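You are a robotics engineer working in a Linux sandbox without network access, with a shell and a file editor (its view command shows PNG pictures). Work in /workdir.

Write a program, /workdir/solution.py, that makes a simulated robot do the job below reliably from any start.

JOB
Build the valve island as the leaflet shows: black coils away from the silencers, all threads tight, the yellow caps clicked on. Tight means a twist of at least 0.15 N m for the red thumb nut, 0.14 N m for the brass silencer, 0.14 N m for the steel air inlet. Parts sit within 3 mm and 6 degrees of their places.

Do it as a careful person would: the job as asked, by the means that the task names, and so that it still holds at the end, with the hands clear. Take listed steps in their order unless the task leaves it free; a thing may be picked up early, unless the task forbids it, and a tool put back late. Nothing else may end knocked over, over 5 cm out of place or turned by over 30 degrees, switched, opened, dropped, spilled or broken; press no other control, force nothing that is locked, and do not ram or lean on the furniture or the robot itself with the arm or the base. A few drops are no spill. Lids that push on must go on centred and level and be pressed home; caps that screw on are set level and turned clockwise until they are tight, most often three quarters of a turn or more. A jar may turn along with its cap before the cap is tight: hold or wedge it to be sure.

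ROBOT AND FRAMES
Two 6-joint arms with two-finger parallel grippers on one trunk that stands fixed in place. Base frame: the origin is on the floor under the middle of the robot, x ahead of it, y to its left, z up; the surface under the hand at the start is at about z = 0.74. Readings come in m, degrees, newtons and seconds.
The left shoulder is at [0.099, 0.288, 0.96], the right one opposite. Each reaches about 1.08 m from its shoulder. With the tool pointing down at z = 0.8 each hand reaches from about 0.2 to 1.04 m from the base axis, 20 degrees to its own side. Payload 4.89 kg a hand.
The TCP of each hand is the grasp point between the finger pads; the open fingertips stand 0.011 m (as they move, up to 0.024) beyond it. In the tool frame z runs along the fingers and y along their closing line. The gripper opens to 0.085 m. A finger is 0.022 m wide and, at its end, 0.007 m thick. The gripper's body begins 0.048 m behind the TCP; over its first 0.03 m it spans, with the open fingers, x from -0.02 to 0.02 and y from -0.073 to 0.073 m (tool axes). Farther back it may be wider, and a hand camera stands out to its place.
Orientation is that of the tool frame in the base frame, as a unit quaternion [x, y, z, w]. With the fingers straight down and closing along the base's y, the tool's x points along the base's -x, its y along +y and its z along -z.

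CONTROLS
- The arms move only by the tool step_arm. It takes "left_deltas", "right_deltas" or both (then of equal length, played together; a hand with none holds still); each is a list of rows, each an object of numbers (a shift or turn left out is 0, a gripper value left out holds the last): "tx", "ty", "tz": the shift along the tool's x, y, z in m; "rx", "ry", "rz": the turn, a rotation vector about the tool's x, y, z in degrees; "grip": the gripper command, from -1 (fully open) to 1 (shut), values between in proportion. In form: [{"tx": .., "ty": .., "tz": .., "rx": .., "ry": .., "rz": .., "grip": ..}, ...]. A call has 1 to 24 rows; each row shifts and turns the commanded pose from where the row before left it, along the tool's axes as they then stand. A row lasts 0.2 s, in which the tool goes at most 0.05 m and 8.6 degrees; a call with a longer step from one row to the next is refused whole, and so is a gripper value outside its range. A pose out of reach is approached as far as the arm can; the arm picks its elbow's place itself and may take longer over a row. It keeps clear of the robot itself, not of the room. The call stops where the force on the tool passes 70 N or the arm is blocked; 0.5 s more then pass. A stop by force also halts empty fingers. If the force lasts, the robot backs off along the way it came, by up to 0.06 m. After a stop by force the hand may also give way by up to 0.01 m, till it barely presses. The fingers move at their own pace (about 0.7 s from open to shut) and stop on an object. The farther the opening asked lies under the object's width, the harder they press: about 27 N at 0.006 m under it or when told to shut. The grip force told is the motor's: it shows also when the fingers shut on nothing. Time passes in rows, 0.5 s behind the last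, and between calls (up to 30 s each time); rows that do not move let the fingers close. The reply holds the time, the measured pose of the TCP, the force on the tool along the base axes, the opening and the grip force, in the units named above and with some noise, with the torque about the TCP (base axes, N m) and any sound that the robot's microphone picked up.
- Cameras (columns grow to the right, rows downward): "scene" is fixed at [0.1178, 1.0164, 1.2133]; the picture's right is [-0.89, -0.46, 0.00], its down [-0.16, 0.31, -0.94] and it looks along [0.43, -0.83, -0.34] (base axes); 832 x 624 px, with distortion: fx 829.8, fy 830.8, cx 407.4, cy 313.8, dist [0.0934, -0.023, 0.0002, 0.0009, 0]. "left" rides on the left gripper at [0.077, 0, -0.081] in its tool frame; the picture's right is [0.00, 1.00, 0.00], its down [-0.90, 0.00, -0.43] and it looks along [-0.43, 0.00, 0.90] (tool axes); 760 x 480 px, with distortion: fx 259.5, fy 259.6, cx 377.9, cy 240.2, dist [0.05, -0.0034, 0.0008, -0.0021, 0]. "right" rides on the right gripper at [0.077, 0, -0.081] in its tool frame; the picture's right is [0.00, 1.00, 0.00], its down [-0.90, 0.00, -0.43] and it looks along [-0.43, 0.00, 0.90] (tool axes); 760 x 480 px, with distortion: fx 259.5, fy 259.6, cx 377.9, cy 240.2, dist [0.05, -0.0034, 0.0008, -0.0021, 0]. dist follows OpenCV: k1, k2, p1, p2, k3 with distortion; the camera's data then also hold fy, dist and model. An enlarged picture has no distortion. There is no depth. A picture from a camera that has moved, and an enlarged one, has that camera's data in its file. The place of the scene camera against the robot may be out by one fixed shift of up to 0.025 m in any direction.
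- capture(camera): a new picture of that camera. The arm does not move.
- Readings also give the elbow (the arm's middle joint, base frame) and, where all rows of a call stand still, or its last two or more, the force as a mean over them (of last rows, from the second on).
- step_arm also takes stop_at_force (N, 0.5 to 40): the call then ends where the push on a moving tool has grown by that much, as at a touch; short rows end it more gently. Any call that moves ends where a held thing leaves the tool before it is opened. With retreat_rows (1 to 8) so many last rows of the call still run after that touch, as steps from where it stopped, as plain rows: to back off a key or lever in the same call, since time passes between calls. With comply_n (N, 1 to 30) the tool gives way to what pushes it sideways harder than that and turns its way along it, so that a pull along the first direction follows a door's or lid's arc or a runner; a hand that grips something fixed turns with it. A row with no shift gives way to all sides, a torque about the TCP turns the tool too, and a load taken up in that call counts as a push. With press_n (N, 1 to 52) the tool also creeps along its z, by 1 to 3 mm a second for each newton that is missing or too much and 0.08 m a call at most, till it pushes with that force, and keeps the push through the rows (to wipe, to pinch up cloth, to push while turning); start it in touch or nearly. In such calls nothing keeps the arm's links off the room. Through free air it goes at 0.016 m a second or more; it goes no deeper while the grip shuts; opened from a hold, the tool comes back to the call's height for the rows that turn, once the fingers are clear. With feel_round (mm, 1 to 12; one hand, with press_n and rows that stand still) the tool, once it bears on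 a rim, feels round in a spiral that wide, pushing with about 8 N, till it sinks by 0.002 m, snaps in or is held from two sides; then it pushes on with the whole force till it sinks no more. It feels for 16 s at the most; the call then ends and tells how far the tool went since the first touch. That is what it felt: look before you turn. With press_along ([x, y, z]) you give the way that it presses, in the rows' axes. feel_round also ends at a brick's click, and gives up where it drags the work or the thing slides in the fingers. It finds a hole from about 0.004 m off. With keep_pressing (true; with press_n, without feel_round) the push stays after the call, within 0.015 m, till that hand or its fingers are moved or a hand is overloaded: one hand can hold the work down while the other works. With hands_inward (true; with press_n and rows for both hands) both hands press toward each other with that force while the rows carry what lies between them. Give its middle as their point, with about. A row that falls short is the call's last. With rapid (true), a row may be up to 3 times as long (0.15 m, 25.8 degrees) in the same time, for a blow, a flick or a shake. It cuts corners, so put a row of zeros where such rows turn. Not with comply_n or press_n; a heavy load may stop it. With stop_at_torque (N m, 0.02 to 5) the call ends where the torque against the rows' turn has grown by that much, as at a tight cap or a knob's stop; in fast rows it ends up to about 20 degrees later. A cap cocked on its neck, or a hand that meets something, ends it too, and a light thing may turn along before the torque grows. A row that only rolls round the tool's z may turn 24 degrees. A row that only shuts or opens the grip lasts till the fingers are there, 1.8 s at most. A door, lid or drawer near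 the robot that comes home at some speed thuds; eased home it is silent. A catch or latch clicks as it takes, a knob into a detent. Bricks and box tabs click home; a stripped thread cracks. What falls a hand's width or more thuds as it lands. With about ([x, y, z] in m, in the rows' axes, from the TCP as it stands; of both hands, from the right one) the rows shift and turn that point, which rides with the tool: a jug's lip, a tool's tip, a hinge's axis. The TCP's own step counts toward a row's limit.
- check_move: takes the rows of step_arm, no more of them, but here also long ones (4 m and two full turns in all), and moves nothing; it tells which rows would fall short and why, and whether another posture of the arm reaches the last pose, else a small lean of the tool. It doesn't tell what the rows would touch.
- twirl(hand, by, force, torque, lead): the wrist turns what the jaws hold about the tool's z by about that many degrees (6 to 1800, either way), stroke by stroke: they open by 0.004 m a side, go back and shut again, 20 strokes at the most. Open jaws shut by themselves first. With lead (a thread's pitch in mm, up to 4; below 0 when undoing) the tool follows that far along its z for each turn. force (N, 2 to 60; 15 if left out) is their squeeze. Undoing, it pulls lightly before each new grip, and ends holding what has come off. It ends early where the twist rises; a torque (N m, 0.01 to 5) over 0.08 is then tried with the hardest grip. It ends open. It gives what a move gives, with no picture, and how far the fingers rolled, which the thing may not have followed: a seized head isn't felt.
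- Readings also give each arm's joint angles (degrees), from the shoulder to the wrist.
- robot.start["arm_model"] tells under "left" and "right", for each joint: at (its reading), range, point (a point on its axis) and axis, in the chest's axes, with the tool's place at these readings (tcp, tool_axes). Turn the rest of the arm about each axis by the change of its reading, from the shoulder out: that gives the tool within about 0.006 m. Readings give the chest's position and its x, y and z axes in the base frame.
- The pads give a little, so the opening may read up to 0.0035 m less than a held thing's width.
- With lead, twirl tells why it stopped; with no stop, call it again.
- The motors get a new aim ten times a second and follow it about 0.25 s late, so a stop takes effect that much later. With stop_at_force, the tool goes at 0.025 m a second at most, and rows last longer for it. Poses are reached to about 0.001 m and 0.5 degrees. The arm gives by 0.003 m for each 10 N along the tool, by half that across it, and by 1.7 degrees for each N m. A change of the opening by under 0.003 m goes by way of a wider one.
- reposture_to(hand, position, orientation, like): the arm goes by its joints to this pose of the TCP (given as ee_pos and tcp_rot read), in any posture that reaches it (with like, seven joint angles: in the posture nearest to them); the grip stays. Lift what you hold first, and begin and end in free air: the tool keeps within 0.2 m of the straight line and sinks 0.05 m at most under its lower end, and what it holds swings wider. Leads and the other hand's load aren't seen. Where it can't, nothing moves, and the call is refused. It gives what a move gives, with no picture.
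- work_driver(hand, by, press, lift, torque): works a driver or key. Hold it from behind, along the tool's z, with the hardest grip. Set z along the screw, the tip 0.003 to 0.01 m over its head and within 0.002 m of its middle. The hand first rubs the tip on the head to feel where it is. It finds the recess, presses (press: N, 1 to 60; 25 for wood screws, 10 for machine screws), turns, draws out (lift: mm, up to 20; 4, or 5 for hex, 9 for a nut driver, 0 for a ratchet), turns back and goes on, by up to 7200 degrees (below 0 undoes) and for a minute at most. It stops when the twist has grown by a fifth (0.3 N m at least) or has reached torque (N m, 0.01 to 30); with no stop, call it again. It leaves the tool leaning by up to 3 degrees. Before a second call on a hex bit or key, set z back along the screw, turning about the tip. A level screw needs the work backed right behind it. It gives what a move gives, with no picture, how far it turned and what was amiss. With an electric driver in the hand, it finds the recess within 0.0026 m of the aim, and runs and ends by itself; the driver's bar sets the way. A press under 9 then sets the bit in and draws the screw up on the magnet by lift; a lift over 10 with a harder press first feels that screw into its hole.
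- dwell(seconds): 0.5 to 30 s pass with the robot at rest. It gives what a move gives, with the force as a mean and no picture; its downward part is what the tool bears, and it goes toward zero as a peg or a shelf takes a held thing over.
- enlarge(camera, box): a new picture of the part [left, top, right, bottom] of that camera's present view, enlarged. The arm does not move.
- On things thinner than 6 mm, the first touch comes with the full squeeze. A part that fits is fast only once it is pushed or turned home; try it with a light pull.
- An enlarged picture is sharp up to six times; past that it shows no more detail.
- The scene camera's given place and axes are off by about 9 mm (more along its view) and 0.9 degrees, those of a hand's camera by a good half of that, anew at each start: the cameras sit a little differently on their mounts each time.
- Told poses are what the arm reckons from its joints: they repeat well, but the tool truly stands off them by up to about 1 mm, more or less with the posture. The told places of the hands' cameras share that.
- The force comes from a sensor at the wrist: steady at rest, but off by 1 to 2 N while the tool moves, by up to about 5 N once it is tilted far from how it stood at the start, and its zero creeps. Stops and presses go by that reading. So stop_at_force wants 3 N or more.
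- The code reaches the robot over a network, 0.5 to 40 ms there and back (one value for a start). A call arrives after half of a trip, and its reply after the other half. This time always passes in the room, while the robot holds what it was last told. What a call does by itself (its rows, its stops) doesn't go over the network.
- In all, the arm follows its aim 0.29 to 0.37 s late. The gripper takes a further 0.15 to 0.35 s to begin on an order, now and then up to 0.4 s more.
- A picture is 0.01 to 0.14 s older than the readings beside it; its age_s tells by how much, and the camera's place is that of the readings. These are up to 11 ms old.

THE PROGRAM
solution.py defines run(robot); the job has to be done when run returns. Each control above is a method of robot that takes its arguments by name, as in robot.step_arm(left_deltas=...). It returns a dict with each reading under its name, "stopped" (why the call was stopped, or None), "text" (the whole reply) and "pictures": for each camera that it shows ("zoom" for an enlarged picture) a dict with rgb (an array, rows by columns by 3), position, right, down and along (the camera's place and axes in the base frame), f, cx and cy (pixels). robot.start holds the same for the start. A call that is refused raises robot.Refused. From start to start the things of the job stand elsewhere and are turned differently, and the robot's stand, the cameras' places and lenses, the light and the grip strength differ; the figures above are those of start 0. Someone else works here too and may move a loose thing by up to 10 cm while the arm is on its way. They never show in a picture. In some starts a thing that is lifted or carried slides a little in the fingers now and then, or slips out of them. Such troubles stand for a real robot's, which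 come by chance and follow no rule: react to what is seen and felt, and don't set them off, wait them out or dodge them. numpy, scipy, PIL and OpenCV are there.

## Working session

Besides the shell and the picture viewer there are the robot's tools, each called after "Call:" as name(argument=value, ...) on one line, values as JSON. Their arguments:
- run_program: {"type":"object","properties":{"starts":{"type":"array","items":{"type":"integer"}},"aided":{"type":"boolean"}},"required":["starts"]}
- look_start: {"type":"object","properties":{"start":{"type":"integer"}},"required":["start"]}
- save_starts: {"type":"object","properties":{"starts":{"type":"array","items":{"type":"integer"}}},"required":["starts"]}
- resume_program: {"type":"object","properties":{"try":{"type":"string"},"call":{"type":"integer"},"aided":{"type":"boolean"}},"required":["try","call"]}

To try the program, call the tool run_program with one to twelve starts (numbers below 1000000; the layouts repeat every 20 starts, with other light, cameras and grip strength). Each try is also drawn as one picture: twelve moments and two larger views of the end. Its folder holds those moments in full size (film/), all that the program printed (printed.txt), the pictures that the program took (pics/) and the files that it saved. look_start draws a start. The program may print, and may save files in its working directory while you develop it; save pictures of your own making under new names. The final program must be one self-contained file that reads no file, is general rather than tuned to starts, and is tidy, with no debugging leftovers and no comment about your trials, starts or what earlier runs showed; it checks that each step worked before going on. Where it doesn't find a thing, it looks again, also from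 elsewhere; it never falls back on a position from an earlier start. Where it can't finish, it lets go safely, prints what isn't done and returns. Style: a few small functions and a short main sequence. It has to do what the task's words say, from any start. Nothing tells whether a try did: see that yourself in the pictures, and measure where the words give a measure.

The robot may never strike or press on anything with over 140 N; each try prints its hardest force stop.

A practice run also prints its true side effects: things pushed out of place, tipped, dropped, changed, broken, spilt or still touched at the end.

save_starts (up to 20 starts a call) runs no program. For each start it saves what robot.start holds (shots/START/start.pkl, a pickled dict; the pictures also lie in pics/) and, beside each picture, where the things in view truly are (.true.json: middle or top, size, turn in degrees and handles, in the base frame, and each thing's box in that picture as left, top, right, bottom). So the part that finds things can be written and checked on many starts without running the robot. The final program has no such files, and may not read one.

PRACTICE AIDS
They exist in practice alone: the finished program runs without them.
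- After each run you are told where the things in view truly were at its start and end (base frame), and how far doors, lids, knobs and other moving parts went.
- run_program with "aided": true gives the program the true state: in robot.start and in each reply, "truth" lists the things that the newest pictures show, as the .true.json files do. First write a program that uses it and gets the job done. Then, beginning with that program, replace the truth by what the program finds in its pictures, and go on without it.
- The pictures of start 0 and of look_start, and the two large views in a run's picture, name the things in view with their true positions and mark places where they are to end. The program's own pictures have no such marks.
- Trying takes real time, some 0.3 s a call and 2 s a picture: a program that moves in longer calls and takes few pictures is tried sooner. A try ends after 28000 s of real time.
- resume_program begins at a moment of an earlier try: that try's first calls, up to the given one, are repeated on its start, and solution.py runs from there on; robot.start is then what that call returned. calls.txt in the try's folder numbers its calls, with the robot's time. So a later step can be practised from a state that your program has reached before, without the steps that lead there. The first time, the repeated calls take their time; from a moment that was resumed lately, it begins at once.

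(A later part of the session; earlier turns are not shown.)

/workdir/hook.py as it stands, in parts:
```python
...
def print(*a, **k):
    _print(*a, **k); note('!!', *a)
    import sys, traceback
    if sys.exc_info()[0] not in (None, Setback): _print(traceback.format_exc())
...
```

View /workdir/view/t.png

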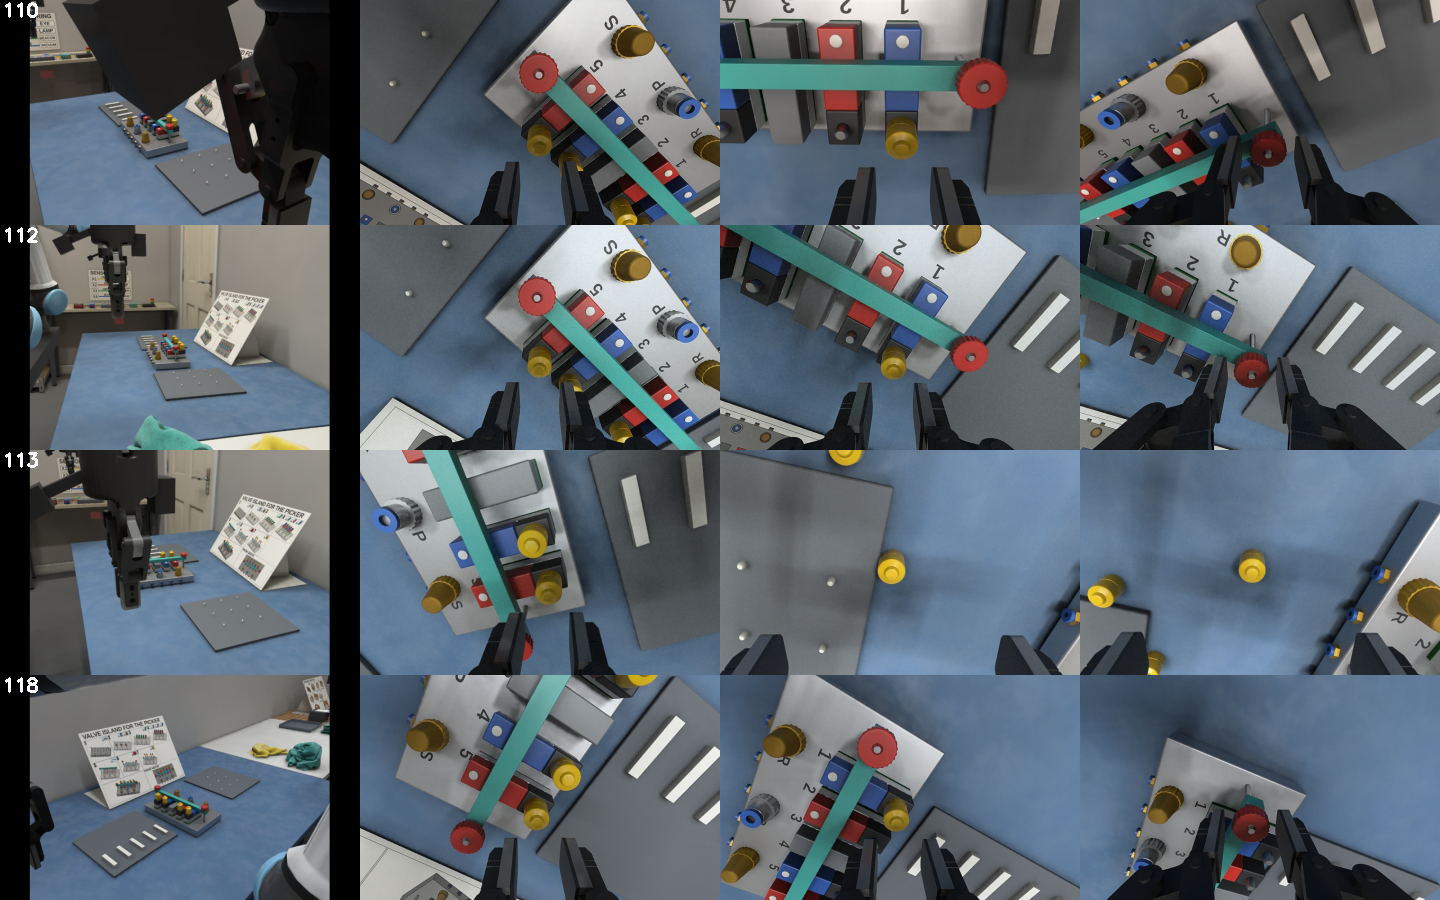

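```bash
cd /workdir && md5sum solution.py final_candidate.py && wc -l solution.py && ls runs | tail -25 && cat t34.py
```

```text
ac4856c1d4c21ec24c1ce16fd35b6329  solution.py
ac4856c1d4c21ec24c1ce16fd35b6329  final_candidate.py
1562 solution.py
032_start63
032_start64
032_start65
032_start66
032_start67
032_start68
032_start69
033_start11
033_start13
033_start2
033_start4
033_start6
033_start7
034_start4
035_start13
036_start110
036_start111
036_start112
036_start113
036_start114
036_start115
036_start116
036_start117
036_start118
036_start119
import glob,cv2,numpy as np,sys
ims=[]
for d in sorted(glob.glob(f'/workdir/runs/{sys.argv[1]}_start*')):
    im=cv2.imread(sorted(glob.glob(d+'/film/*'))[-1]); h=cv2.cvtColor(im,cv2.COLOR_BGR2HSV).astype(int)
    m=((h[...,0]>18)&(h[...,0]<35)&(h[...,1]>150)&(h[...,2]>90)).astype(np.float32); m=cv2.GaussianBlur(m,(0,0),18); y,x=np.unravel_index(m.argmax(),m.shape)
    c=cv2.resize(cv2.getRectSubPix(im,(190,110),(float(x),float(y)+5)),None,fx=2,fy=2,interpolation=cv2.INTER_CUBIC); cv2.putText(c,d[-3:],(2,16),0,0.6,(255,255,255),2); ims.append(c)
while len(ims)%4: ims.append(ims[0]*0)
cv2.imwrite('/workdir/view/t.png',np.vstack([np.hstack(ims[i:i+4]) for i in range(0,len(ims),4)]))
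```

```bash
cd /workdir && ls runs | sed 's/.*start//' | sort -n | uniq | tr '\n' ' '; echo; ls runs/036_start113/pics | tail -30; grep -nE "open\(|truth|pickle|imwrite|imread|np\.load|np\.save" solution.py
```

```text
0 1 2 3 4 5 6 7 8 9 10 11 13 14 15 16 18 19 20 21 22 23 24 25 26 27 28 29 30 31 32 33 34 35 36 37 38 39 40 44 45 46 47 48 49 50 51 52 53 54 55 56 57 58 59 60 61 62 63 64 65 66 67 68 69 110 111 112 113 114 115 116 117 118 119 
593_zoom.json
593_zoom.png
597_zoom.json
597_zoom.png
599_zoom.json
599_zoom.png
608_zoom.json
608_zoom.png
614_zoom.json
614_zoom.png
618_zoom.json
618_zoom.png
620_zoom.json
620_zoom.png
629_zoom.json
629_zoom.png
635_zoom.json
635_zoom.png
641_zoom.json
641_zoom.png
644_zoom.json
644_zoom.png
661_zoom.json
661_zoom.png
663_zoom.json
663_zoom.png
673_zoom.json
673_zoom.png
682_zoom.json
682_zoom.png
```

Call:
run_program(starts=[100,101,102,103,104,105,106,107,108,109], aided=false)

```text
start 100: the program ran to its end; ended at 1682 s after 665 calls; force stops 0; side effects: none; picture: runs/037_start100/film.png
truly, at the start (base frame, m): valve manifold middle [0.517, 0.133, 0.785], turned 9.0 degrees; green gasket middle [0.565, 0.47, 0.759], turned -90.0 degrees; blue vacuum valve middle [0.779, 0.35, 0.759], turned -93.0 degrees; green gasket middle [0.565, 0.42, 0.759], turned -90.0 degrees; red blow-off valve middle [0.38, 0.314, 0.759], turned -37.0 degrees; green gasket middle [0.565, 0.37, 0.759], turned -90.0 degrees; grey blanking block middle [0.705, 0.532, 0.759], turned -15.0 degrees; green gasket middle [0.565, 0.32, 0.759], turned -90.0 degrees; blue vacuum valve middle [0.707, 0.329, 0.767], turned 178.0 degrees; green gasket middle [0.565, 0.27, 0.759], turned -90.0 degrees; red blow-off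 valve middle [0.432, -0.03, 0.759], turned -138.0 degrees; teal clamp bar middle [0.733, -0.318, 0.752], turned -13.0 degrees; yellow signal cap middle [0.713, 0.16, 0.752], turned -55.0 degrees; yellow signal cap middle [0.802, -0.19, 0.752], turned 2.0 degrees; yellow signal cap middle [0.655, -0.139, 0.76], turned -145.0 degrees; yellow signal cap middle [0.693, -0.019, 0.752], turned -152.0 degrees
truly, at the end (base frame, m): valve manifold middle [0.516, 0.135, 0.785], turned 9.0 degrees; green gasket middle [0.584, 0.171, 0.77], turned 8.0 degrees; blue vacuum valve middle [0.549, 0.165, 0.792], turned 8.0 degrees; green gasket middle [0.548, 0.166, 0.77], turned -172.0 degrees; red blow-off valve middle [0.584, 0.171, 0.792], turned 9.0 degrees; green gasket middle [0.442, 0.149, 0.77], turned 8.0 degrees; grey blanking block middle [0.513, 0.161, 0.788], turned 7.0 degrees; green gasket middle [0.512, 0.161, 0.77], turned -171.0 degrees; blue vacuum valve middle [0.441, 0.15, 0.792], turned 9.0 degrees; green gasket middle [0.477, 0.155, 0.77], turned -171.0 degrees; red blow-off valve middle [0.477, 0.155, 0.792], turned 9.0 degrees; teal clamp bar middle [0.515, 0.149, 0.809], turned 8.0 degrees; yellow signal cap middle [0.473, 0.179, 0.816], turned -52.0 degrees; yellow signal cap middle [0.58, 0.195, 0.816], turned 29.0 degrees; yellow signal cap middle [0.545, 0.189, 0.816], turned -130.0 degrees; yellow signal cap middle [0.438, 0.174, 0.816], turned -116.0 degrees

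start 101: the program ran to its end; ended at 1633 s after 637 calls; force stops 0; side effects: none; picture: runs/037_start101/film.png
truly, at the start (base frame, m): valve manifold middle [0.599, 0.14, 0.785], turned -90.0 degrees; green gasket middle [0.615, 0.52, 0.759], turned -90.0 degrees; blue vacuum valve middle [0.847, 0.531, 0.759], turned 3.0 degrees; green gasket middle [0.615, 0.47, 0.759], turned -90.0 degrees; red blow-off valve middle [0.762, 0.233, 0.759], turned -164.0 degrees; green gasket middle [0.615, 0.42, 0.759], turned -90.0 degrees; grey blanking block middle [0.671, 0.622, 0.755], turned 111.0 degrees; green gasket middle [0.615, 0.37, 0.759], turned -90.0 degrees; blue vacuum valve middle [0.577, 0.622, 0.759], turned -20.0 degrees; green gasket middle [0.615, 0.32, 0.759], turned -90.0 degrees; red blow-off valve middle [0.769, 0.438, 0.767], turned -144.0 degrees; teal clamp bar middle [0.848, -0.245, 0.746], turned 90.0 degrees; yellow signal cap middle [0.656, -0.363, 0.752], turned -25.0 degrees; yellow signal cap middle [0.562, -0.093, 0.76], turned -120.0 degrees; yellow signal cap middle [0.702, 0.067, 0.752], turned -149.0 degrees; yellow signal cap middle [0.672, -0.154, 0.76], turned -115.0 degrees
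truly, at the end (base frame, m): valve manifold middle [0.597, 0.139, 0.785], turned -90.0 degrees; green gasket middle [0.622, 0.068, 0.77], turned -91.0 degrees; blue vacuum valve middle [0.624, 0.211, 0.792], turned -90.0 degrees; green gasket middle [0.623, 0.103, 0.77], turned -90.0 degrees; red blow-off valve middle [0.624, 0.175, 0.792], turned -90.0 degrees; green gasket middle [0.624, 0.176, 0.77], turned -90.0 degrees; grey blanking block middle [0.624, 0.139, 0.788], turned -90.0 degrees; green gasket middle [0.623, 0.211, 0.77], turned -91.0 degrees; blue vacuum valve middle [0.623, 0.103, 0.792], turned -91.0 degrees; green gasket middle [0.623, 0.139, 0.77], turned -91.0 degrees; red blow-off valve middle [0.623, 0.067, 0.792], turned -90.0 degrees; teal clamp bar middle [0.611, 0.139, 0.809], turned 90.0 degrees; yellow signal cap middle [0.647, 0.067, 0.816], turned 22.0 degrees; yellow signal cap middle [0.648, 0.174, 0.816], turned -101.0 degrees; yellow signal cap middle [0.648, 0.211, 0.816], turned -119.0 degrees; yellow signal cap middle [0.647, 0.102, 0.816], turned -55.0 degrees

start 102: the program ran to its end; ended at 1778 s after 710 calls; force stops 0; side effects: none; picture: runs/037_start102/film.png
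truly, at the start (base frame, m): valve manifold middle [0.602, 0.09, 0.785], turned 152.0 degrees; green gasket middle [0.665, 0.47, 0.759], turned -90.0 degrees; blue vacuum valve middle [0.529, 0.302, 0.759], turned 148.0 degrees; green gasket middle [0.665, 0.42, 0.759], turned -90.0 degrees; red blow-off valve middle [0.807, 0.557, 0.759], turned -157.0 degrees; green gasket middle [0.665, 0.37, 0.759], turned -90.0 degrees; grey blanking block middle [0.889, 0.423, 0.755], turned -70.0 degrees; green gasket middle [0.665, 0.32, 0.759], turned -90.0 degrees; blue vacuum valve middle [0.85, 0.49, 0.765], turned -85.0 degrees; green gasket middle [0.665, 0.27, 0.759], turned -90.0 degrees; red blow-off valve middle [0.808, 0.212, 0.764], turned -8.0 degrees; teal clamp bar middle [0.628, -0.293, 0.754], turned -139.0 degrees; yellow signal cap middle [0.725, -0.058, 0.752], turned -148.0 degrees; yellow signal cap middle [0.869, -0.117, 0.76], turned -129.0 degrees; yellow signal cap middle [0.563, -0.144, 0.752], turned -126.0 degrees; yellow signal cap middle [0.778, 0.118, 0.752], turned -49.0 degrees
truly, at the end (base frame, m): valve manifold middle [0.601, 0.09, 0.785], turned 153.0 degrees; green gasket middle [0.525, 0.1, 0.77], turned 153.0 degrees; blue vacuum valve middle [0.653, 0.035, 0.792], turned 153.0 degrees; green gasket middle [0.557, 0.083, 0.77], turned -28.0 degrees; red blow-off valve middle [0.621, 0.051, 0.792], turned 153.0 degrees; green gasket middle [0.621, 0.051, 0.77], turned -28.0 degrees; grey blanking block middle [0.589, 0.067, 0.788], turned -28.0 degrees; green gasket middle [0.589, 0.067, 0.77], turned -27.0 degrees; blue vacuum valve middle [0.557, 0.084, 0.792], turned 153.0 degrees; green gasket middle [0.653, 0.035,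 0.77], turned 152.0 degrees; red blow-off valve middle [0.525, 0.101, 0.792], turned 153.0 degrees; teal clamp bar middle [0.594, 0.077, 0.809], turned 153.0 degrees; yellow signal cap middle [0.514, 0.079, 0.816], turned -144.0 degrees; yellow signal cap middle [0.546, 0.063, 0.816], turned -114.0 degrees; yellow signal cap middle [0.61, 0.029, 0.816], turned -127.0 degrees; yellow signal cap middle [0.642, 0.014, 0.816], turned -43.0 degrees
Setback: the jaws missed the silencer.
Setback: the blue valve slipped out of the left hand.
Setback: the blue valve slipped out of the left hand.

start 103: the program ran to its end; ended at 2037 s after 776 calls; force stops 0; side effects: none; picture: runs/037_start103/film.png
truly, at the start (base frame, m): valve manifold middle [0.786, 0.072, 0.785], turned 170.0 degrees; green gasket middle [0.715, 0.42, 0.759], turned -90.0 degrees; blue vacuum valve middle [0.526, 0.233, 0.759], turned 5.0 degrees; green gasket middle [0.715, 0.37, 0.759], turned -90.0 degrees; red blow-off valve middle [0.897, 0.277, 0.759], turned 1.0 degrees; green gasket middle [0.715, 0.32, 0.759], turned -90.0 degrees; grey blanking block middle [0.8, 0.491, 0.755], turned 79.0 degrees; green gasket middle [0.715, 0.27, 0.759], turned -90.0 degrees; blue vacuum valve middle [0.71, 0.482, 0.759], turned 98.0 degrees; green gasket middle [0.715, 0.22, 0.759], turned -90.0 degrees; red blow-off valve middle [0.829, 0.379, 0.767], turned -137.0 degrees; teal clamp bar middle [0.798, -0.429, 0.751], turned -56.0 degrees; yellow signal cap middle [0.915, -0.178, 0.76], turned 7.0 degrees; yellow signal cap middle [0.573, 0.059, 0.752], turned -173.0 degrees; yellow signal cap middle [0.644, -0.259, 0.752], turned 6.0 degrees; yellow signal cap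 middle [0.863, -0.21, 0.76], turned -8.0 degrees
truly, at the end (base frame, m): valve manifold middle [0.786, 0.073, 0.785], turned 170.0 degrees; green gasket middle [0.745, 0.054, 0.77], turned 170.0 degrees; blue vacuum valve middle [0.852, 0.036, 0.792], turned 170.0 degrees; green gasket middle [0.782, 0.047, 0.77], turned -10.0 degrees; red blow-off valve middle [0.71, 0.061, 0.792], turned 170.0 degrees; green gasket middle [0.71, 0.06, 0.77], turned 170.0 degrees; grey blanking block middle [0.781, 0.048, 0.788], turned -10.0 degrees; green gasket middle [0.852, 0.035, 0.77], turned 170.0 degrees; blue vacuum valve middle [0.746, 0.053, 0.792], turned 170.0 degrees; green gasket middle [0.817, 0.042, 0.77], turned 170.0 degrees; red blow-off valve middle [0.817, 0.042, 0.792], turned 170.0 degrees; teal clamp bar middle [0.783, 0.06, 0.809], turned -10.0 degrees; yellow signal cap middle [0.742, 0.03, 0.816], turned 18.0 degrees; yellow signal cap middle [0.848, 0.012, 0.816], turned -177.0 degrees; yellow signal cap middle [0.813, 0.018, 0.816], turned 28.0 degrees; yellow signal cap middle [0.706, 0.037, 0.816], turned 14.0 degrees
Setback: the jaws missed the silencer.
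Setback: the gasket slipped out of the left hand.
Setback: the gasket slipped out of the left hand.
Setback: the red valve slipped out of the left hand.

start 104: the program ran to its end; ended at 1735 s after 686 calls; force stops 0; side effects: none; picture: runs/037_start104/film.png
truly, at the start (base frame, m): valve manifold middle [0.613, -0.015, 0.785], turned -61.0 degrees; green gasket middle [0.665, 0.37, 0.759], turned -90.0 degrees; blue vacuum valve middle [0.59, 0.467, 0.759], turned 17.0 degrees; green gasket middle [0.665, 0.32, 0.759], turned -90.0 degrees; red blow-off valve middle [0.575, 0.268, 0.75], turned 10.0 degrees; green gasket middle [0.665, 0.27, 0.759], turned -90.0 degrees; grey blanking block middle [0.897, 0.394, 0.755], turned 45.0 degrees; green gasket middle [0.665, 0.22, 0.759], turned -90.0 degrees; blue vacuum valve middle [0.9, 0.26, 0.759], turned -10.0 degrees; green gasket middle [0.665, 0.17, 0.759], turned -90.0 degrees; red blow-off valve middle [0.843, 0.019, 0.759], turned 69.0 degrees; teal clamp bar middle [0.819, -0.364, 0.754], turned -18.0 degrees; yellow signal cap middle [0.874, -0.067, 0.752], turned 101.0 degrees; yellow signal cap middle [0.59, -0.349, 0.749], turned -89.0 degrees; yellow signal cap middle [0.806, -0.438, 0.752], turned 128.0 degrees; yellow signal cap middle [0.81, -0.05, 0.752], turned -110.0 degrees
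truly, at the end (base frame, m): valve manifold middle [0.612, -0.016, 0.785], turned -61.0 degrees; green gasket middle [0.6, 0.059, 0.77], turned -60.0 degrees; blue vacuum valve middle [0.653, -0.035, 0.792], turned -62.0 degrees; green gasket middle [0.67, -0.067, 0.77], turned -61.0 degrees; red blow-off valve middle [0.67, -0.067, 0.792], turned -61.0 degrees; green gasket middle [0.618, 0.027, 0.77], turned -61.0 degrees; grey blanking block middle [0.635, -0.004, 0.788], turned -61.0 degrees; green gasket middle [0.653, -0.036, 0.77], turned -61.0 degrees; blue vacuum valve middle [0.601, 0.059, 0.792], turned -61.0 degrees; green gasket middle [0.635, -0.004, 0.77], turned -61.0 degrees; red blow-off valve middle [0.617, 0.028, 0.792], turned -61.0 degrees; teal clamp bar middle [0.624, -0.009, 0.809], turned -61.0 degrees; yellow signal cap middle [0.638, 0.039, 0.816], turned 74.0 degrees; yellow signal cap middle [0.691, -0.056, 0.816], turned 91.0 degrees; yellow signal cap middle [0.674, -0.024, 0.816], turned -152.0 degrees; yellow signal cap middle [0.622, 0.071, 0.816], turned -102.0 degrees

start 105: the program ran to its end; ended at 1703 s after 658 calls; force stops 0; side effects: none; picture: runs/037_start105/film.png
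truly, at the start (base frame, m): valve manifold middle [0.62, 0.04, 0.785], turned 81.0 degrees; green gasket middle [0.665, 0.42, 0.759], turned -90.0 degrees; blue vacuum valve middle [0.506, 0.382, 0.759], turned -4.0 degrees; green gasket middle [0.665, 0.37, 0.759], turned -90.0 degrees; red blow-off valve middle [0.845, 0.317, 0.765], turned 77.0 degrees; green gasket middle [0.665, 0.32, 0.759], turned -90.0 degrees; grey blanking block middle [0.56, 0.401, 0.755], turned -179.0 degrees; green gasket middle [0.665, 0.27, 0.759], turned -90.0 degrees; blue vacuum valve middle [0.811, 0.162, 0.75], turned -60.0 degrees; green gasket middle [0.665, 0.22, 0.759], turned -90.0 degrees; red blow-off valve middle [0.848, 0.478, 0.759], turned -144.0 degrees; teal clamp bar middle [0.595, -0.245, 0.753], turned 3.0 degrees; yellow signal cap middle [0.632, -0.298, 0.76], turned -74.0 degrees; yellow signal cap middle [0.808, 0.107, 0.752], turned 99.0 degrees; yellow signal cap middle [0.613, -0.132, 0.76], turned -61.0 degrees; yellow signal cap middle [0.87, -0.036, 0.752], turned 74.0 degrees
truly, at the end (base frame, m): valve manifold middle [0.619, 0.04, 0.785], turned 81.0 degrees; green gasket middle [0.593, 0.044, 0.77], turned -99.0 degrees; blue vacuum valve middle [0.582, -0.027, 0.792], turned 80.0 degrees; green gasket middle [0.581, -0.026, 0.77], turned 81.0 degrees; red blow-off valve middle [0.605, 0.115, 0.792], turned 81.0 degrees; green gasket middle [0.604, 0.116, 0.77], turned -99.0 degrees; grey blanking block middle [0.593, 0.044, 0.788], turned 81.0 degrees; green gasket middle [0.587, 0.009, 0.77], turned -99.0 degrees; blue vacuum valve middle [0.598, 0.08, 0.792], turned 80.0 degrees; green gasket middle [0.599, 0.08, 0.77], turned -99.0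 degrees; red blow-off valve middle [0.588, 0.009, 0.792], turned 81.0 degrees; teal clamp bar middle [0.605, 0.043, 0.809], turned -99.0 degrees; yellow signal cap middle [0.558, -0.023, 0.816], turned -55.0 degrees; yellow signal cap middle [0.575, 0.084, 0.816], turned 106.0 degrees; yellow signal cap middle [0.564, 0.012, 0.816], turned -9.0 degrees; yellow signal cap middle [0.581, 0.119, 0.816], turned 100.0 degrees

start 106: the program ran to its end; ended at 1862 s after 756 calls; force stops 0; side effects: none; picture: runs/037_start106/film.png
truly, at the start (base frame, m): valve manifold middle [0.73, -0.059, 0.785], turned -93.0 degrees; green gasket middle [0.715, 0.32, 0.759], turned -90.0 degrees; blue vacuum valve middle [0.947, 0.195, 0.759], turned 4.0 degrees; green gasket middle [0.715, 0.27, 0.759], turned -90.0 degrees; red blow-off valve middle [0.613, 0.374, 0.759], turned 2.0 degrees; green gasket middle [0.715, 0.22, 0.759], turned -90.0 degrees; grey blanking block middle [0.789, 0.443, 0.755], turned -140.0 degrees; green gasket middle [0.715, 0.17, 0.759], turned -90.0 degrees; blue vacuum valve middle [0.895, 0.274, 0.765], turned -113.0 degrees; green gasket middle [0.715, 0.12, 0.759], turned -90.0 degrees; red blow-off valve middle [0.855, 0.081, 0.765], turned 155.0 degrees; teal clamp bar middle [0.79, -0.432, 0.754], turned 0.0 degrees; yellow signal cap middle [0.677, -0.383, 0.76], turned -86.0 degrees; yellow signal cap middle [0.743, -0.485, 0.752], turned 72.0 degrees; yellow signal cap middle [0.643, -0.315, 0.752], turned -124.0 degrees; yellow signal cap middle [0.661, -0.213, 0.752], turned 0.0 degrees
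truly, at the end (base frame, m): valve manifold middle [0.726, -0.058, 0.785], turned -93.0 degrees; green gasket middle [0.752, -0.059, 0.77], turned -93.0 degrees; blue vacuum valve middle [0.75, -0.096, 0.792], turned -93.0 degrees; green gasket middle [0.748, -0.131, 0.77], turned -93.0 degrees; red blow-off valve middle [0.754, -0.024, 0.792], turned -94.0 degrees; green gasket middle [0.75, -0.096, 0.77], turned -93.0 degrees; grey blanking block middle [0.752, -0.059, 0.788], turned -93.0 degrees; green gasket middle [0.756, 0.012, 0.77], turned -93.0 degrees; blue vacuum valve middle [0.756, 0.012, 0.792], turned -93.0 degrees; green gasket middle [0.754, -0.023, 0.77], turned -93.0 degrees; red blow-off valve middle [0.748, -0.131, 0.792], turned -93.0 degrees; teal clamp bar middle [0.74, -0.058, 0.809], turned 87.0 degrees; yellow signal cap middle [0.78, 0.011, 0.816], turned -54.0 degrees; yellow signal cap middle [0.778, -0.025, 0.816], turned -177.0 degrees; yellow signal cap middle [0.774, -0.097, 0.816], turned -105.0 degrees; yellow signal cap middle [0.772, -0.132, 0.816], turned -17.0 degrees
Setback: the blue valve slipped out of the left hand.
Setback: the blue valve slipped out of the left hand.
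Setback: the blanking block slipped out of the left hand.
Setback: the blanking block slipped out of the left hand.

start 107: the program ran to its end; ended at 1782 s after 708 calls; force stops 0; side effects: none; picture: runs/037_start107/film.png
truly, at the start (base frame, m): valve manifold middle [0.603, 0.024, 0.785], turned -88.0 degrees; green gasket middle [0.565, 0.42, 0.759], turned -90.0 degrees; blue vacuum valve middle [0.769, 0.474, 0.759], turned -19.0 degrees; green gasket middle [0.565, 0.37, 0.759], turned -90.0 degrees; red blow-off valve middle [0.37, 0.229, 0.759], turned 87.0 degrees; green gasket middle [0.565, 0.32, 0.759], turned -90.0 degrees; grey blanking block middle [0.713, 0.255, 0.763], turned -60.0 degrees; green gasket middle [0.565, 0.27, 0.759], turned -90.0 degrees; blue vacuum valve middle [0.756, 0.379, 0.759], turned 162.0 degrees; green gasket middle [0.565, 0.22, 0.759], turned -90.0 degrees; red blow-off valve middle [0.732, -0.076, 0.759], turned 51.0 degrees; teal clamp bar middle [0.64, -0.332, 0.754], turned 0.0 degrees; yellow signal cap middle [0.479, 0.099, 0.752], turned 96.0 degrees; yellow signal cap middle [0.703, -0.383, 0.752], turned 138.0 degrees; yellow signal cap middle [0.611, -0.389, 0.752], turned 68.0 degrees; yellow signal cap middle [0.55, -0.441, 0.752], turned 28.0 degrees
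truly, at the end (base frame, m): valve manifold middle [0.602, 0.024, 0.785], turned -88.0 degrees; green gasket middle [0.631, -0.047, 0.77], turned -88.0 degrees; blue vacuum valve middle [0.629, -0.011, 0.792], turned -88.0 degrees; green gasket middle [0.629, -0.011, 0.77], turned -88.0 degrees; red blow-off valve middle [0.627, 0.061, 0.792], turned -87.0 degrees; green gasket middle [0.626, 0.061, 0.77], turned -88.0 degrees; grey blanking block middle [0.628, 0.025, 0.788], turned -89.0 degrees; green gasket middle [0.628, 0.025, 0.77], turned -88.0 degrees; blue vacuum valve middle [0.625, 0.097, 0.792], turned -88.0 degrees; green gasket middle [0.625, 0.097, 0.77], turned -88.0 degrees; red blow-off valve middle [0.63, -0.047, 0.792], turned -88.0 degrees; teal clamp bar middle [0.616, 0.025, 0.809], turned 92.0 degrees; yellow signal cap middle [0.649, 0.098, 0.816], turned 87.0 degrees; yellow signal cap middle [0.654, -0.047, 0.816], turned -105.0 degrees; yellow signal cap middle [0.651, 0.062, 0.816], turned 115.0 degrees; yellow signal cap middle [0.653, -0.01, 0.816], turned 65.0 degrees
Setback: the jaws missed the air inlet.
Setback: the red valve slipped out of the left hand.

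start 108: the program ran to its end; ended at 1749 s after 678 calls; force stops 0; side effects: none; picture: runs/037_start108/film.png
truly, at the start (base frame, m): valve manifold middle [0.689, -0.018, 0.785], turned -85.0 degrees; green gasket middle [0.665, 0.37, 0.759], turned -90.0 degrees; blue vacuum valve middle [0.684, 0.482, 0.759], turned 116.0 degrees; green gasket middle [0.665, 0.32, 0.759], turned -90.0 degrees; red blow-off valve middle [0.881, 0.161, 0.759], turned -177.0 degrees; green gasket middle [0.665, 0.27, 0.759], turned -90.0 degrees; grey blanking block middle [0.893, 0.352, 0.755], turned -57.0 degrees; green gasket middle [0.665, 0.22, 0.759], turned -90.0 degrees; blue vacuum valve middle [0.884, 0.426, 0.759], turned 107.0 degrees; green gasket middle [0.665, 0.17, 0.759], turned -90.0 degrees; red blow-off valve middle [0.749, 0.333, 0.767], turned -46.0 degrees; teal clamp bar middle [0.707, -0.415, 0.752], turned -12.0 degrees; yellow signal cap middle [0.669, -0.252, 0.76], turned 157.0 degrees; yellow signal cap middle [0.84, -0.051, 0.752], turned -5.0 degrees; yellow signal cap middle [0.553, -0.255, 0.752], turned -93.0 degrees; yellow signal cap middle [0.591, -0.262, 0.752], turned 94.0 degrees
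truly, at the end (base frame, m): valve manifold middle [0.687, -0.019, 0.785], turned -85.0 degrees; green gasket middle [0.716, -0.053, 0.77], turned -85.0 degrees; blue vacuum valve middle [0.716, -0.053, 0.792], turned -86.0 degrees; green gasket middle [0.72, -0.089, 0.77], turned -85.0 degrees; red blow-off valve middle [0.71, 0.019, 0.792], turned -85.0 degrees; green gasket middle [0.713, -0.017, 0.77], turned -85.0 degrees; grey blanking block middle [0.714, -0.017, 0.788], turned -85.0 degrees; green gasket middle [0.707, 0.055, 0.77], turned -84.0 degrees; blue vacuum valve middle [0.708, 0.055, 0.792], turned -85.0 degrees; green gasket middle [0.711, 0.019, 0.77], turned -85.0 degrees; red blow-off valve middle [0.72, -0.089, 0.792], turned -85.0 degrees; teal clamp bar middle [0.701, -0.018, 0.809], turned 95.0 degrees; yellow signal cap middle [0.739, -0.051, 0.816], turned -180.0 degrees; yellow signal cap middle [0.732, 0.057, 0.816], turned -2.0 degrees; yellow signal cap middle [0.734, 0.021, 0.816], turned -50.0 degrees; yellow signal cap middle [0.744, -0.087, 0.816], turned 135.0 degrees
Setback: the gasket slipped out of the left hand.

start 109: the program ran to its end; ended at 1633 s after 639 calls; force stops 0; side effects: none; picture: runs/037_start109/film.png
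truly, at the start (base frame, m): valve manifold middle [0.599, 0.123, 0.785], turned -28.0 degrees; green gasket middle [0.615, 0.52, 0.759], turned -90.0 degrees; blue vacuum valve middle [0.484, 0.521, 0.759], turned 147.0 degrees; green gasket middle [0.615, 0.47, 0.759], turned -90.0 degrees; red blow-off valve middle [0.708, 0.555, 0.765], turned -60.0 degrees; green gasket middle [0.615, 0.42, 0.759], turned -90.0 degrees; grey blanking block middle [0.818, 0.576, 0.755], turned 27.0 degrees; green gasket middle [0.615, 0.37, 0.759], turned -90.0 degrees; blue vacuum valve middle [0.845, 0.437, 0.759], turned -166.0 degrees; green gasket middle [0.615, 0.32, 0.759], turned -90.0 degrees; red blow-off valve middle [0.739, 0.413, 0.767], turned -92.0 degrees; teal clamp bar middle [0.825, -0.238, 0.754], turned 145.0 degrees; yellow signal cap middle [0.812, 0.133, 0.752], turned 112.0 degrees; yellow signal cap middle [0.592, -0.177, 0.76], turned 75.0 degrees; yellow signal cap middle [0.715, -0.363, 0.752], turned 111.0 degrees; yellow signal cap middle [0.649, -0.165, 0.76], turned 108.0 degrees
truly, at the end (base frame, m): valve manifold middle [0.598, 0.123, 0.785], turned -28.0 degrees; green gasket middle [0.674, 0.112, 0.77], turned -28.0 degrees; blue vacuum valve middle [0.642, 0.13, 0.792], turned -28.0 degrees; green gasket middle [0.578, 0.163, 0.77], turned -28.0 degrees; red blow-off valve middle [0.673, 0.113, 0.792], turned -28.0 degrees; green gasket middle [0.642, 0.129, 0.77], turned -28.0 degrees; grey blanking block middle [0.611, 0.147, 0.788], turned -28.0 degrees; green gasket middle [0.61, 0.146, 0.77], turned -28.0 degrees; blue vacuum valve middle [0.547, 0.18, 0.792], turned -28.0 degrees; green gasket middle [0.547, 0.18, 0.77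], turned -27.0 degrees; red blow-off valve middle [0.579, 0.163, 0.792], turned -28.0 degrees; teal clamp bar middle [0.604, 0.136, 0.809], turned 152.0 degrees; yellow signal cap middle [0.685, 0.134, 0.816], turned 107.0 degrees; yellow signal cap middle [0.558, 0.201, 0.816], turned 107.0 degrees; yellow signal cap middle [0.654, 0.151, 0.816], turned 149.0 degrees; yellow signal cap middle [0.59, 0.184, 0.816], turned 94.0 degrees
```

```bash
cd /workdir && python t34.py 037 && for d in runs/037_start*; do echo "== $d"; cat $d/printed.txt | tail -12; done; md5sum solution.py
```

```text
== runs/037_start100
== runs/037_start101
== runs/037_start102
Setback: the jaws missed the silencer.
Setback: the blue valve slipped out of the left hand.
Setback: the blue valve slipped out of the left hand.
== runs/037_start103
Setback: the jaws missed the silencer.
Setback: the gasket slipped out of the left hand.
Setback: the gasket slipped out of the left hand.
Setback: the red valve slipped out of the left hand.
== runs/037_start104
== runs/037_start105
== runs/037_start106
Setback: the blue valve slipped out of the left hand.
Setback: the blue valve slipped out of the left hand.
Setback: the blanking block slipped out of the left hand.
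Setback: the blanking block slipped out of the left hand.
== runs/037_start107
Setback: the jaws missed the air inlet.
Setback: the red valve slipped out of the left hand.
== runs/037_start108
Setback: the gasket slipped out of the left hand.
== runs/037_start109
ac4856c1d4c21ec24c1ce16fd35b6329  solution.py
```

View /workdir/view/t.png

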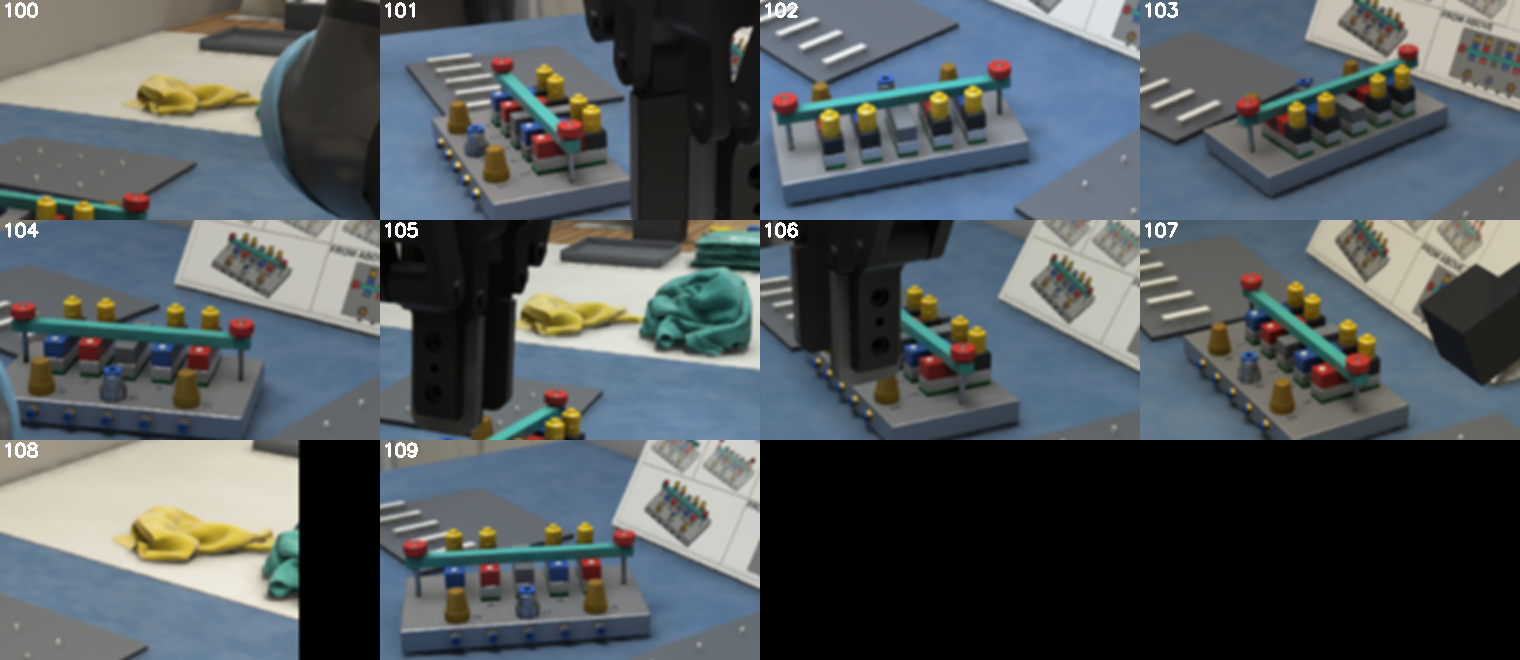

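```bash
cd /workdir && ls runs/037_start100 runs/037_start100/film && python - <<'E'
import glob,cv2,json,numpy as np
P={100:[0.516,0.135,0.80],105:[0.619,0.04,0.80],106:[0.726,-0.058,0.80],108:[0.687,-0.019,0.80]}
for s in P:
    f=sorted(glob.glob(f'runs/037_start{s}/film/*'))
    print(s,f[-3:], cv2.imread(f[-1]).shape)
    im=cv2.imread(f'runs/037_start{s}/film.png'); print(im.shape)
E
```

```text
runs/037_start100:
calls.txt
film
film.png
pics
printed.txt
solution.py

runs/037_start100/film:
00_0s.png
01_25s.png
02_74s.png
03_104s.png
04_160s.png
05_314s.png
06_465s.png
07_693s.png
08_853s.png
09_1054s.png
10_1574s.png
11_1682s.png
100 ['runs/037_start100/film/09_1054s.png', 'runs/037_start100/film/10_1574s.png', 'runs/037_start100/film/11_1682s.png'] (400, 640, 3)
(1000, 1280, 3)
105 ['runs/037_start105/film/09_1051s.png', 'runs/037_start105/film/10_1404s.png', 'runs/037_start105/film/11_1703s.png'] (400, 640, 3)
(1000, 1280, 3)
106 ['runs/037_start106/film/09_1379s.png', 'runs/037_start106/film/10_1659s.png', 'runs/037_start106/film/11_1862s.png'] (400, 640, 3)
(1000, 1280, 3)
108 ['runs/037_start108/film/09_1125s.png', 'runs/037_start108/film/10_1634s.png', 'runs/037_start108/film/11_1749s.png'] (400, 640, 3)
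(1000, 1280, 3)
```

View /workdir/runs/037_start106/film.png

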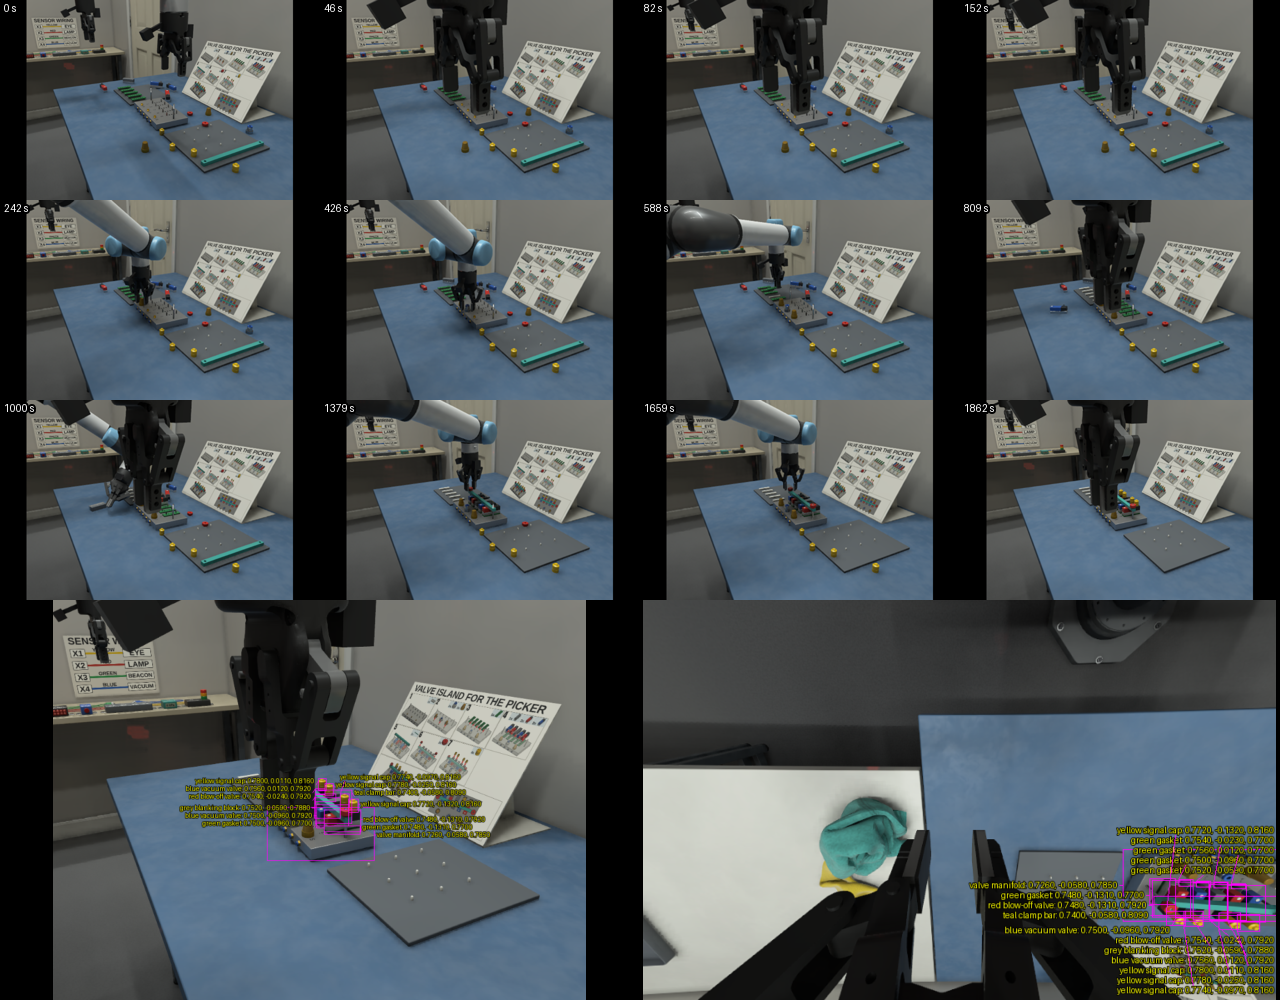

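```bash
cd /workdir && python - <<'E'
import glob,cv2,json,numpy as np
rows=[]
for s in (100,105,106,108):
    f=sorted(glob.glob(f'runs/037_start{s}/film/*'))
    r=[]
    for p in f[-2:]:
        im=cv2.imread(p); h=cv2.cvtColor(im,cv2.COLOR_BGR2HSV).astype(int)
        im2=cv2.resize(im,None,fx=1.2,fy=1.2,interpolation=cv2.INTER_CUBIC)
        cv2.putText(im2,f'{s} {p[-12:-4]}',(2,16),0,0.6,(255,255,255),2); r.append(im2)
    rows.append(np.hstack(r))
cv2.imwrite('view/t1.png',np.vstack(rows[:2])); cv2.imwrite('view/t2.png',np.vstack(rows[2:]))
E
```

```text
(no output)
```

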